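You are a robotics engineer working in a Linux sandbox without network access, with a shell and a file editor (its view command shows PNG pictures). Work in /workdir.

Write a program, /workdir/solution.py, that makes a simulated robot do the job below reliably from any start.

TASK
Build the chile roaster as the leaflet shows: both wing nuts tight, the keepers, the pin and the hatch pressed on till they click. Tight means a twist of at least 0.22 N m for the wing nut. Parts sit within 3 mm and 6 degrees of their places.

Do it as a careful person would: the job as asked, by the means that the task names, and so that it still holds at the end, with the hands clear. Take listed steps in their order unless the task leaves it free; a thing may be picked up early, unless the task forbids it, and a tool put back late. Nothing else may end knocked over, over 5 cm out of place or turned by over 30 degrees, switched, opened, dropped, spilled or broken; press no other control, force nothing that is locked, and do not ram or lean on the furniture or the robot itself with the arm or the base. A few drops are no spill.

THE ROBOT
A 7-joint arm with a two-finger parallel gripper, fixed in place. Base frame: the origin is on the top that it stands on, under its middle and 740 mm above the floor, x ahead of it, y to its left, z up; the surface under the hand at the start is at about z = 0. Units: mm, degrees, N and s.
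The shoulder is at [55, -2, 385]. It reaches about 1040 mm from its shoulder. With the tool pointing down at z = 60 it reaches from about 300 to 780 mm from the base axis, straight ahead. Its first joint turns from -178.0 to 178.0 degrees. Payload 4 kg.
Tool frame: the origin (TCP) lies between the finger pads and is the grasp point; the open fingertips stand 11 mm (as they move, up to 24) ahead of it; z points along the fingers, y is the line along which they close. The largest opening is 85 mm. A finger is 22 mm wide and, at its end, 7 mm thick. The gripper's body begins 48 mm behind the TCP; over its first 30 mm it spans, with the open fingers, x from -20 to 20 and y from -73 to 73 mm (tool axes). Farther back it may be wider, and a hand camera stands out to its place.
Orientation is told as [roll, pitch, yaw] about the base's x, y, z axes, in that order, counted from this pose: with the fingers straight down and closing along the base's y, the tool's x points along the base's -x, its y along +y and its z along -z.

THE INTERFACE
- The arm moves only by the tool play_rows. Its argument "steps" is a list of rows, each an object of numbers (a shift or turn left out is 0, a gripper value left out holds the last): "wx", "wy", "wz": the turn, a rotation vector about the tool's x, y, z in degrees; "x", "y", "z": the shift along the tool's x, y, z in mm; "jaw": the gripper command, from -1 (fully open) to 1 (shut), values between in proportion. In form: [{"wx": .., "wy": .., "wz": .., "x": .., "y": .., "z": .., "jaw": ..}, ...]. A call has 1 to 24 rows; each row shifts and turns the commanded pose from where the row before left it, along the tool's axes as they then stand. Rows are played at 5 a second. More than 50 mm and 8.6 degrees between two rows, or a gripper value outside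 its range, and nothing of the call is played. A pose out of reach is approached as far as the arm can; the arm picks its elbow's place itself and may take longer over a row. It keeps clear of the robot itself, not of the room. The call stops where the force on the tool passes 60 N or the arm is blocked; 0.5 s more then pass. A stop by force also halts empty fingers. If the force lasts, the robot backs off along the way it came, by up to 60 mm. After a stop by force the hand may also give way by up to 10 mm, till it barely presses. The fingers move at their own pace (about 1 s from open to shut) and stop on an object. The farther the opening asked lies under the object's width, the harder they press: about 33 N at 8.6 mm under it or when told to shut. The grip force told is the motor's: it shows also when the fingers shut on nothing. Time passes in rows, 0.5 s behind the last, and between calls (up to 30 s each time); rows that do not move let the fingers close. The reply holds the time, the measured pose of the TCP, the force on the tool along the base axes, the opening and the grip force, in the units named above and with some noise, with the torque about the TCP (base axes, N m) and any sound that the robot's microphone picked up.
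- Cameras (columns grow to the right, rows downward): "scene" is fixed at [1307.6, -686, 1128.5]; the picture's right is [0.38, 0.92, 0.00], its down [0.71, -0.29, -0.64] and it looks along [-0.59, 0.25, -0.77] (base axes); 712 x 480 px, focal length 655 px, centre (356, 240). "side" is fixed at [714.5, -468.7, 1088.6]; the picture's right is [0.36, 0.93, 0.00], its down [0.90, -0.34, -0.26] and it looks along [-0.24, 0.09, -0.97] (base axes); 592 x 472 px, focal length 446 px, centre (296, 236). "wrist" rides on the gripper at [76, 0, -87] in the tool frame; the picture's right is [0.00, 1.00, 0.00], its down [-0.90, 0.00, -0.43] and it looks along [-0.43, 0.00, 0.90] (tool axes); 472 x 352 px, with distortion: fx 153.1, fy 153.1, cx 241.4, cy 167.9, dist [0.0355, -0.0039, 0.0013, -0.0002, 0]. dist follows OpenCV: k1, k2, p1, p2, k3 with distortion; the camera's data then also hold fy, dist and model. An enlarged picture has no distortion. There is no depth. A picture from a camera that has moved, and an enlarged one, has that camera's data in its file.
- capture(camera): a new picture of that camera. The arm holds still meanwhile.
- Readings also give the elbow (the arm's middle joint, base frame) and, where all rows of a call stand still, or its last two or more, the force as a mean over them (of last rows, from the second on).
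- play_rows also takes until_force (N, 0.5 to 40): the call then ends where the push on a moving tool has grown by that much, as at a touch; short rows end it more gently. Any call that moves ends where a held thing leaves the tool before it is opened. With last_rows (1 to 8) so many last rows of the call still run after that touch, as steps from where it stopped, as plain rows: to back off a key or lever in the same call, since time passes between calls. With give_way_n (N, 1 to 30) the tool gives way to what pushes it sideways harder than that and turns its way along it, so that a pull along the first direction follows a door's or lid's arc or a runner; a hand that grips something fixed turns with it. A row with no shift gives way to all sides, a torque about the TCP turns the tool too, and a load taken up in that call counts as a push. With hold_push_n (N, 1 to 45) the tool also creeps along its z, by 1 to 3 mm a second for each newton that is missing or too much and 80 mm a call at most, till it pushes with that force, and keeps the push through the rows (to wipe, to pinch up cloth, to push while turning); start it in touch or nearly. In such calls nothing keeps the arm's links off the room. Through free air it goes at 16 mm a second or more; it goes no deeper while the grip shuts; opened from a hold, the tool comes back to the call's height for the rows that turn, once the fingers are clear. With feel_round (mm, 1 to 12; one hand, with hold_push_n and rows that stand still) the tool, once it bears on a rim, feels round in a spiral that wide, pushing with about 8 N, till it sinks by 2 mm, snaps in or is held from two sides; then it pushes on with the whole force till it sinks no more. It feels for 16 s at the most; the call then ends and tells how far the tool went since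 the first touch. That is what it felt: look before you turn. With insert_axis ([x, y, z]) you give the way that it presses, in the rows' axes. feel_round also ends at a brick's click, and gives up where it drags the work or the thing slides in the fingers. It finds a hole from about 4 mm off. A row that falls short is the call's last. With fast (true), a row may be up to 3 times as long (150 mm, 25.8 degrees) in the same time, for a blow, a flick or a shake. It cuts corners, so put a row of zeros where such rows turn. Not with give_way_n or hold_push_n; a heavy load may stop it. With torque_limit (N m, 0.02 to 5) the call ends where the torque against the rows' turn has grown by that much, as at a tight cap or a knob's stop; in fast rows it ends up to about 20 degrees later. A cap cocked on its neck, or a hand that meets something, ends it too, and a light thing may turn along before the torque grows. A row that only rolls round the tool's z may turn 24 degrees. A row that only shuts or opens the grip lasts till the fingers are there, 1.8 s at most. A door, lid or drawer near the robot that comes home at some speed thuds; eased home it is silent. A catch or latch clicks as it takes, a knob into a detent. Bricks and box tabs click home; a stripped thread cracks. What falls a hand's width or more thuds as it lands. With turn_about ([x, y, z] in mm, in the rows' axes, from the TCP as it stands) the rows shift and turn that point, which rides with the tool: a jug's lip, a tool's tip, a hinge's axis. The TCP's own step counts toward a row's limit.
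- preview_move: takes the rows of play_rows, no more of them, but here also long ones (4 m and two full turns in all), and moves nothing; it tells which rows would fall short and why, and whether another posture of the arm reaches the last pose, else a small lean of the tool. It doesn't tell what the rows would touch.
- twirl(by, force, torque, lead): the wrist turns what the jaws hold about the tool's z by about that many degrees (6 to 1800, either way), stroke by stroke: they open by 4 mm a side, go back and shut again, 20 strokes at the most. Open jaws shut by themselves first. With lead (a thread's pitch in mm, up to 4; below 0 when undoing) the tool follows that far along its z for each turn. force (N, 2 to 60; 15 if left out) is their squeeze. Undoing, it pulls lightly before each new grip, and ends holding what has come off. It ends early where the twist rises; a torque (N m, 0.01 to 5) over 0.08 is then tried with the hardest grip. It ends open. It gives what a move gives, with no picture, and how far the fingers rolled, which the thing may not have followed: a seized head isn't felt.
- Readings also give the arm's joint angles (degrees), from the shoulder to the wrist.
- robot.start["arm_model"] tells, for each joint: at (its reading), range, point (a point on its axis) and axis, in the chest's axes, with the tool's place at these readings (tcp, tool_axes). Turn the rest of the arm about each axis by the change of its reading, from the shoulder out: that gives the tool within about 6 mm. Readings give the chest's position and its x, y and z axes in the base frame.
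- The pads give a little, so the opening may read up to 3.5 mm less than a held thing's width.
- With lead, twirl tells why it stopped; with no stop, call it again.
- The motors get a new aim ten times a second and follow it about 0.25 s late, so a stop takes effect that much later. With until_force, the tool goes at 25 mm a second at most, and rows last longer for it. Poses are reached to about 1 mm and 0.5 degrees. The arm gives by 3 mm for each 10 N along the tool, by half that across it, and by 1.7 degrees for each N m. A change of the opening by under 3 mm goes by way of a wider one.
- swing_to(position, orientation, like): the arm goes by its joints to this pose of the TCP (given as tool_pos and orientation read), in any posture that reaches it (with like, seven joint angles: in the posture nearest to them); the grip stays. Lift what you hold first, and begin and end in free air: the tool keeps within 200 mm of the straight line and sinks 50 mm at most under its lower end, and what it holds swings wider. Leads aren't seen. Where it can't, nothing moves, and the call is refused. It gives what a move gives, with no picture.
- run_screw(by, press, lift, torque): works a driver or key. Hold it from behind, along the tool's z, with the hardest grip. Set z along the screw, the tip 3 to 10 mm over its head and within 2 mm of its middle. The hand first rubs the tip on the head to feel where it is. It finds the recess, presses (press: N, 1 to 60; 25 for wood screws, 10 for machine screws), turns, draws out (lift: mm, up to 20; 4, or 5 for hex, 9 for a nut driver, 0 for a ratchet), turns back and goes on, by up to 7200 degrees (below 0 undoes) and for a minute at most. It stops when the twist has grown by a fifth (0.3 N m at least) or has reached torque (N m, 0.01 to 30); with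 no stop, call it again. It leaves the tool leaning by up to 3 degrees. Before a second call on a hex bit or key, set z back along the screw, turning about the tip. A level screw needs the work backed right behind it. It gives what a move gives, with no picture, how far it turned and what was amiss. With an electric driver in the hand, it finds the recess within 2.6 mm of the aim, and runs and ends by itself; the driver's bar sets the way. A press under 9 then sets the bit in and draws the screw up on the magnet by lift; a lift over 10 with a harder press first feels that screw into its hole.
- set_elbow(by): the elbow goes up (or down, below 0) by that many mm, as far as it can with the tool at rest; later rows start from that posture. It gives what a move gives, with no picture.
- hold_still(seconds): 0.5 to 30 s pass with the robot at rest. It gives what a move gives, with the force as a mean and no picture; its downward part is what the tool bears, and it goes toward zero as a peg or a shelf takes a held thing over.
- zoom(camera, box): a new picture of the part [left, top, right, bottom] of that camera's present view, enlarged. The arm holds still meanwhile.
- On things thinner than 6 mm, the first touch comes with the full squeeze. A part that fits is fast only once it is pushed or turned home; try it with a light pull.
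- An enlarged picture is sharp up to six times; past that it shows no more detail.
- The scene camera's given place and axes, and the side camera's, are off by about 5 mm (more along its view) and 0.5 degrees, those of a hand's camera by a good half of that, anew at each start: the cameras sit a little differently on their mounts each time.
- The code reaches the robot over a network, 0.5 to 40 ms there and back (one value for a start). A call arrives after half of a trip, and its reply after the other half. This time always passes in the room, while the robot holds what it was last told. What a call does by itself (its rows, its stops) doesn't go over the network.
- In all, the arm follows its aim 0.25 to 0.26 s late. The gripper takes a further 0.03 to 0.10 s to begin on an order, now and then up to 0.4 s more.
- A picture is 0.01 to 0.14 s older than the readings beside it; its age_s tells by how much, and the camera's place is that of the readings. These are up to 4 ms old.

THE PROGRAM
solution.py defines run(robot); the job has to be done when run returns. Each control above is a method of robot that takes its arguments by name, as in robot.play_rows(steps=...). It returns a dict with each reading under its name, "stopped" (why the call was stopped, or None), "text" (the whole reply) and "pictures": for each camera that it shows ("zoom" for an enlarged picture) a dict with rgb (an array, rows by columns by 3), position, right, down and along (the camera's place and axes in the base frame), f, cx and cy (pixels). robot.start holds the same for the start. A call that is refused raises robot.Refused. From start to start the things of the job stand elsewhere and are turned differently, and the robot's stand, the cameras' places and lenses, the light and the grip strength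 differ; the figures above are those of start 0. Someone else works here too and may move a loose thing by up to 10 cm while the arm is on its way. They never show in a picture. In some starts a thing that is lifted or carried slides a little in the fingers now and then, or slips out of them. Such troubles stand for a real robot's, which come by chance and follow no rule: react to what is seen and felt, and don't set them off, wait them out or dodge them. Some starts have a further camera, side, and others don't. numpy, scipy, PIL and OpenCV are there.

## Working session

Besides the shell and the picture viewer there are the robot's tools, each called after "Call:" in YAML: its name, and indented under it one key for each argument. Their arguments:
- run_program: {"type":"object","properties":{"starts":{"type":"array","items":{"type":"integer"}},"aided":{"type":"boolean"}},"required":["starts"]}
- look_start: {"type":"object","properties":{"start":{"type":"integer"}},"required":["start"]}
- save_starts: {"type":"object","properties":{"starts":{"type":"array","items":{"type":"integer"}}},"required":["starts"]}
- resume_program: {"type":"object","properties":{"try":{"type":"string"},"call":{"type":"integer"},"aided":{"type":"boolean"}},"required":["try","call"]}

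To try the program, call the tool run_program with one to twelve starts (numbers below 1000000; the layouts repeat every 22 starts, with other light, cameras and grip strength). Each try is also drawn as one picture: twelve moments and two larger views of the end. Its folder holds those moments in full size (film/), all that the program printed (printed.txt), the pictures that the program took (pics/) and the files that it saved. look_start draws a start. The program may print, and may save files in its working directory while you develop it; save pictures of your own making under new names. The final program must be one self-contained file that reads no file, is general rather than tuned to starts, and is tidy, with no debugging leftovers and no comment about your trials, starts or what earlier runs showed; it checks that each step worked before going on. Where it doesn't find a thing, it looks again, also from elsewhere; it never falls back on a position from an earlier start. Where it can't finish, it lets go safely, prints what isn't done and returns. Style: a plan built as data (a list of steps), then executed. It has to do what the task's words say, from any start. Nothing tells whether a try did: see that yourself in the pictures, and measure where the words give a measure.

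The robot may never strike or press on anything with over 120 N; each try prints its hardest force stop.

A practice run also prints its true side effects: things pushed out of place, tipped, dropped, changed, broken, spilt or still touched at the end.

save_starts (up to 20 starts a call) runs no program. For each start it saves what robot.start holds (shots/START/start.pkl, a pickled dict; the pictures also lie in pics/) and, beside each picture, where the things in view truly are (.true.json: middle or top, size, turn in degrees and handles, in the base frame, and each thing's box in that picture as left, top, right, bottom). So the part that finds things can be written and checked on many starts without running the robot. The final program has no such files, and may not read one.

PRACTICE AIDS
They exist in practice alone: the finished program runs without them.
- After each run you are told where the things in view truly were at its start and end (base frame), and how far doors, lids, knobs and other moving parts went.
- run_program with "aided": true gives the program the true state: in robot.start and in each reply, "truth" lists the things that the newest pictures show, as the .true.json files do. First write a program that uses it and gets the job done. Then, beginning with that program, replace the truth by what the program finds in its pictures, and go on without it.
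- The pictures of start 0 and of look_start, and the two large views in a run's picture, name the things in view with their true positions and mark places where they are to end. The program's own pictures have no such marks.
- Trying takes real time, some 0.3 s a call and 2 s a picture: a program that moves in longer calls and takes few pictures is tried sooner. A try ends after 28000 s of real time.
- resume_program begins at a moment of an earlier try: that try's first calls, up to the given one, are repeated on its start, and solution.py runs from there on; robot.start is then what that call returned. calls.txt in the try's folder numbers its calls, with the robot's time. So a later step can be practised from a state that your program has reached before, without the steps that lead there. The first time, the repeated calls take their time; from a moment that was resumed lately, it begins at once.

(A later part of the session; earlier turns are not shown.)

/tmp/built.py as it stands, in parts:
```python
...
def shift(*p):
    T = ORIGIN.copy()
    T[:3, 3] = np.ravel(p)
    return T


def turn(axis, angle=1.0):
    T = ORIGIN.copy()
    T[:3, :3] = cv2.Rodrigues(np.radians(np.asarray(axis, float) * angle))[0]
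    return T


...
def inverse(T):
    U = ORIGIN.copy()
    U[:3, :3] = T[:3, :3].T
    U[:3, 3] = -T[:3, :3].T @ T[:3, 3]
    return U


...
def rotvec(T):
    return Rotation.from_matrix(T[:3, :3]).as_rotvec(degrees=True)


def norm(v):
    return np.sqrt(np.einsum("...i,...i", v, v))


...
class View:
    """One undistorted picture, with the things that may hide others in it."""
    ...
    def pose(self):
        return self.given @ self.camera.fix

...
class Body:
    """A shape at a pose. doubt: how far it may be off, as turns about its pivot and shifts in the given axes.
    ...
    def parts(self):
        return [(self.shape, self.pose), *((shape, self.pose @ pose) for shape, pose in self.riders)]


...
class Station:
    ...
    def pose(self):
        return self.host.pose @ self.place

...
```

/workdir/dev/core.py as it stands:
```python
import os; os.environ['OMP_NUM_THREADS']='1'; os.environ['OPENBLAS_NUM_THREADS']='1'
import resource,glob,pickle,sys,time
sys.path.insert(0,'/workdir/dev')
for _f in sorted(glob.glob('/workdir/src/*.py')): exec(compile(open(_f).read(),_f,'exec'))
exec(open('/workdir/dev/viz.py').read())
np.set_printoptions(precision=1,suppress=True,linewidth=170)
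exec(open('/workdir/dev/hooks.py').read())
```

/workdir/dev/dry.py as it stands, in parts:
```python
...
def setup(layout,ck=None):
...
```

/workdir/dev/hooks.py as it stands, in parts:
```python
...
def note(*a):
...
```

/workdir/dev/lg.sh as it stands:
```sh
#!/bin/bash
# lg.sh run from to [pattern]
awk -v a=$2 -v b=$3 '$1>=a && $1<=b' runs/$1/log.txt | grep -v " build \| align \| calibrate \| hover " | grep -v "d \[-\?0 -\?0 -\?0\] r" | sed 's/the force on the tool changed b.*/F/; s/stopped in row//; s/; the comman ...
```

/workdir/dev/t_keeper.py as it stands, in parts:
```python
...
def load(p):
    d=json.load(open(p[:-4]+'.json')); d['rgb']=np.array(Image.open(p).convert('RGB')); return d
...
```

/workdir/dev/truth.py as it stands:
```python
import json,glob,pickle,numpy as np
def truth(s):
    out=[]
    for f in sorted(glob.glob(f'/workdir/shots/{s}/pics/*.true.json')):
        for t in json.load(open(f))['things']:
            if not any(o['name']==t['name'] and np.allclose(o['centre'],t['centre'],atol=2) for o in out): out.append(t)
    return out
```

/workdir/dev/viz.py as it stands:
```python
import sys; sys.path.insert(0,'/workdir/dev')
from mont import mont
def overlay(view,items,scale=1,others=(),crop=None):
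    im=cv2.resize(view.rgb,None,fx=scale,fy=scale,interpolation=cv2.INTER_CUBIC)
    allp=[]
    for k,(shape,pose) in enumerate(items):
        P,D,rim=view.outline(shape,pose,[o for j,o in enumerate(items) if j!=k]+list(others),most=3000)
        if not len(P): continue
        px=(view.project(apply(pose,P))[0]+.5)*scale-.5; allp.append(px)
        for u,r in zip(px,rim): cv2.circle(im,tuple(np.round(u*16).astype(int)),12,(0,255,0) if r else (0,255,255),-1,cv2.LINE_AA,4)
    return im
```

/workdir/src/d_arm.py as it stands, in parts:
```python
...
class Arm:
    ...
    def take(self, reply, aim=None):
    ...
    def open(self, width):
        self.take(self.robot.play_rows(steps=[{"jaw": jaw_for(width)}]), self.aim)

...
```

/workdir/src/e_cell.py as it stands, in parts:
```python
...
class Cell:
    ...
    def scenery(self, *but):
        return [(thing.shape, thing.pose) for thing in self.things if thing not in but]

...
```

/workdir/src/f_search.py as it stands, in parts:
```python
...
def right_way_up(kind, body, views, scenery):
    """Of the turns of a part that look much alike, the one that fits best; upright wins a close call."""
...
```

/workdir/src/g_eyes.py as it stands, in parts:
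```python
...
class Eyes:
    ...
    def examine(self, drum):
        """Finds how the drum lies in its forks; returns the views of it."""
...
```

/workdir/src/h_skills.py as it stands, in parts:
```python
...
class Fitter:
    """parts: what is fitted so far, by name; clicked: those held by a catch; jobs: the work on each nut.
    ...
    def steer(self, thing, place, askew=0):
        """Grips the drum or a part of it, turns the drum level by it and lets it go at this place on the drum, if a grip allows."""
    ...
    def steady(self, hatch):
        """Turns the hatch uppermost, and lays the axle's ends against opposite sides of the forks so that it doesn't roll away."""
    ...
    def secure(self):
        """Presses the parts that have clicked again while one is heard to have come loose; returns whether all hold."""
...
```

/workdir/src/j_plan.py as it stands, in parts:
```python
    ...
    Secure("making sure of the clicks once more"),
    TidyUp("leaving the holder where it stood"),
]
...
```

```bash
cd /workdir; cat > dev/replay.py <<'E'
"""views of an earlier run: views_at(run, t0, t1, fitter)"""
from PIL import Image
def ck_before(run,t):
    return max((p for p in glob.glob(f'runs/{run}/ck_*.pkl') if float(p.split('ck_')[1][:-4])<=t),key=lambda p:float(p.split('ck_')[1][:-4]))
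def views_at(run,t0,t1,f):
    calls=[l.split() for l in open(f'runs/{run}/calls.txt')]; times=[float(c[1]) for c in calls if len(c)>3 and c[3]=='zoom']
    pics=sorted(glob.glob(f'runs/{run}/pics/*_zoom.json'),key=lambda p:int(p.split('/')[-1].split('_')[0])); assert len(pics)==len(times),(len(pics),len(times))
    out=[]
    for t,p in zip(times,pics):
        if t0<=t<=t1:
            d=json.load(open(p)); d['rgb']=np.array(Image.open(p[:-5]+'.png').convert('RGB'))
            name=next((n for n in f.eyes.fixed if norm(f.eyes.whole[n].given[:3,3]-d['position'])<1),'wrist')
            out.append(View(d,f.eyes.cameras[name]))
    return out
E
cat > /tmp/df.py <<'E'
import sys; sys.argv=['x']
exec(open('/workdir/dev/dry.py').read().split("if __name__")[0]); exec(open('dev/replay.py').read())
for run,t in (('046_start165',1445),('046_start165',1505),('046_start165',1573),('046_start154',1134)):
    r,f=setup(5,ck_before(run,t)); c=f.cell; drum=c.one('drum'); st=f.parts['base'].pose@shift(0,0,AXLE_Z)
    views=views_at(run,t-2,t+1,f); print(run,t,len(views))
    out=[]
    for spin in (0,180):
        bs=[]
        for a in ROLLS:
            b=Body(drum.shape,st@turn(Z,spin)@turn(X,a),(4,4,6,1.5,1.5,2)); fit([b],views,c.scenery(drum),reach=6); bs.append(b)
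        b=max(bs,key=lambda b:b.support); print(spin,[round(x.support,2) for x in bs],rotvec(inverse(st@turn(Z,spin))@b.pose))
        P=right_way_up('drum',b,views,c.scenery(drum)); print('   ->',rotvec(inverse(st)@P))
E
python /tmp/df.py
```

```text
046_start165 1445 3
0 [np.float64(0.65), np.float64(0.67), np.float64(0.55), np.float64(0.78), np.float64(0.51), np.float64(0.61), np.float64(0.55)] [14.2  0.3  0.4]
   -> [14.2  0.3  0.4]
180 [np.float64(0.58), np.float64(0.53), np.float64(0.61), np.float64(0.49), np.float64(0.74), np.float64(0.55), np.float64(0.6)] [-14.3  -0.2   0.2]
   -> [14.1  0.3  0.4]
046_start165 1505 3
0 [np.float64(0.53), np.float64(0.77), np.float64(0.54), np.float64(0.77), np.float64(0.52), np.float64(0.53), np.float64(0.52)] [ 9.7 -0.1  0.1]
   -> [   0.2   14.9 -179.3]
180 [np.float64(0.59), np.float64(0.62), np.float64(0.87), np.float64(0.57), np.float64(0.87), np.float64(0.55), np.float64(0.57)] [-9.4  0.1  0. ]
   -> [   0.2   14.8 -179.4]
046_start165 1573 3
0 [np.float64(0.84), np.float64(0.62), np.float64(0.61), np.float64(0.56), np.float64(0.56), np.float64(0.56), np.float64(0.59)] [-0.  -0.2  0. ]
   -> [-0.  -0.2  0. ]
180 [np.float64(0.78), np.float64(0.57), np.float64(0.54), np.float64(0.54), np.float64(0.52), np.float64(0.54), np.float64(0.49)] [0.  0.4 0. ]
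   -> [-0.  -0.2  0. ]
046_start154 1134 3
0 [np.float64(0.59), np.float64(0.55), np.float64(0.67), np.float64(0.52), np.float64(0.9), np.float64(0.56), np.float64(0.65)] [-15.1  -0.1   0.1]
   -> [-15.1  -0.1   0.1]
180 [np.float64(0.55), np.float64(0.61), np.float64(0.51), np.float64(0.81), np.float64(0.5), np.float64(0.61), np.float64(0.51)] [15.2  0.   0.2]
   -> [-15.1  -0.1   0.1]
```

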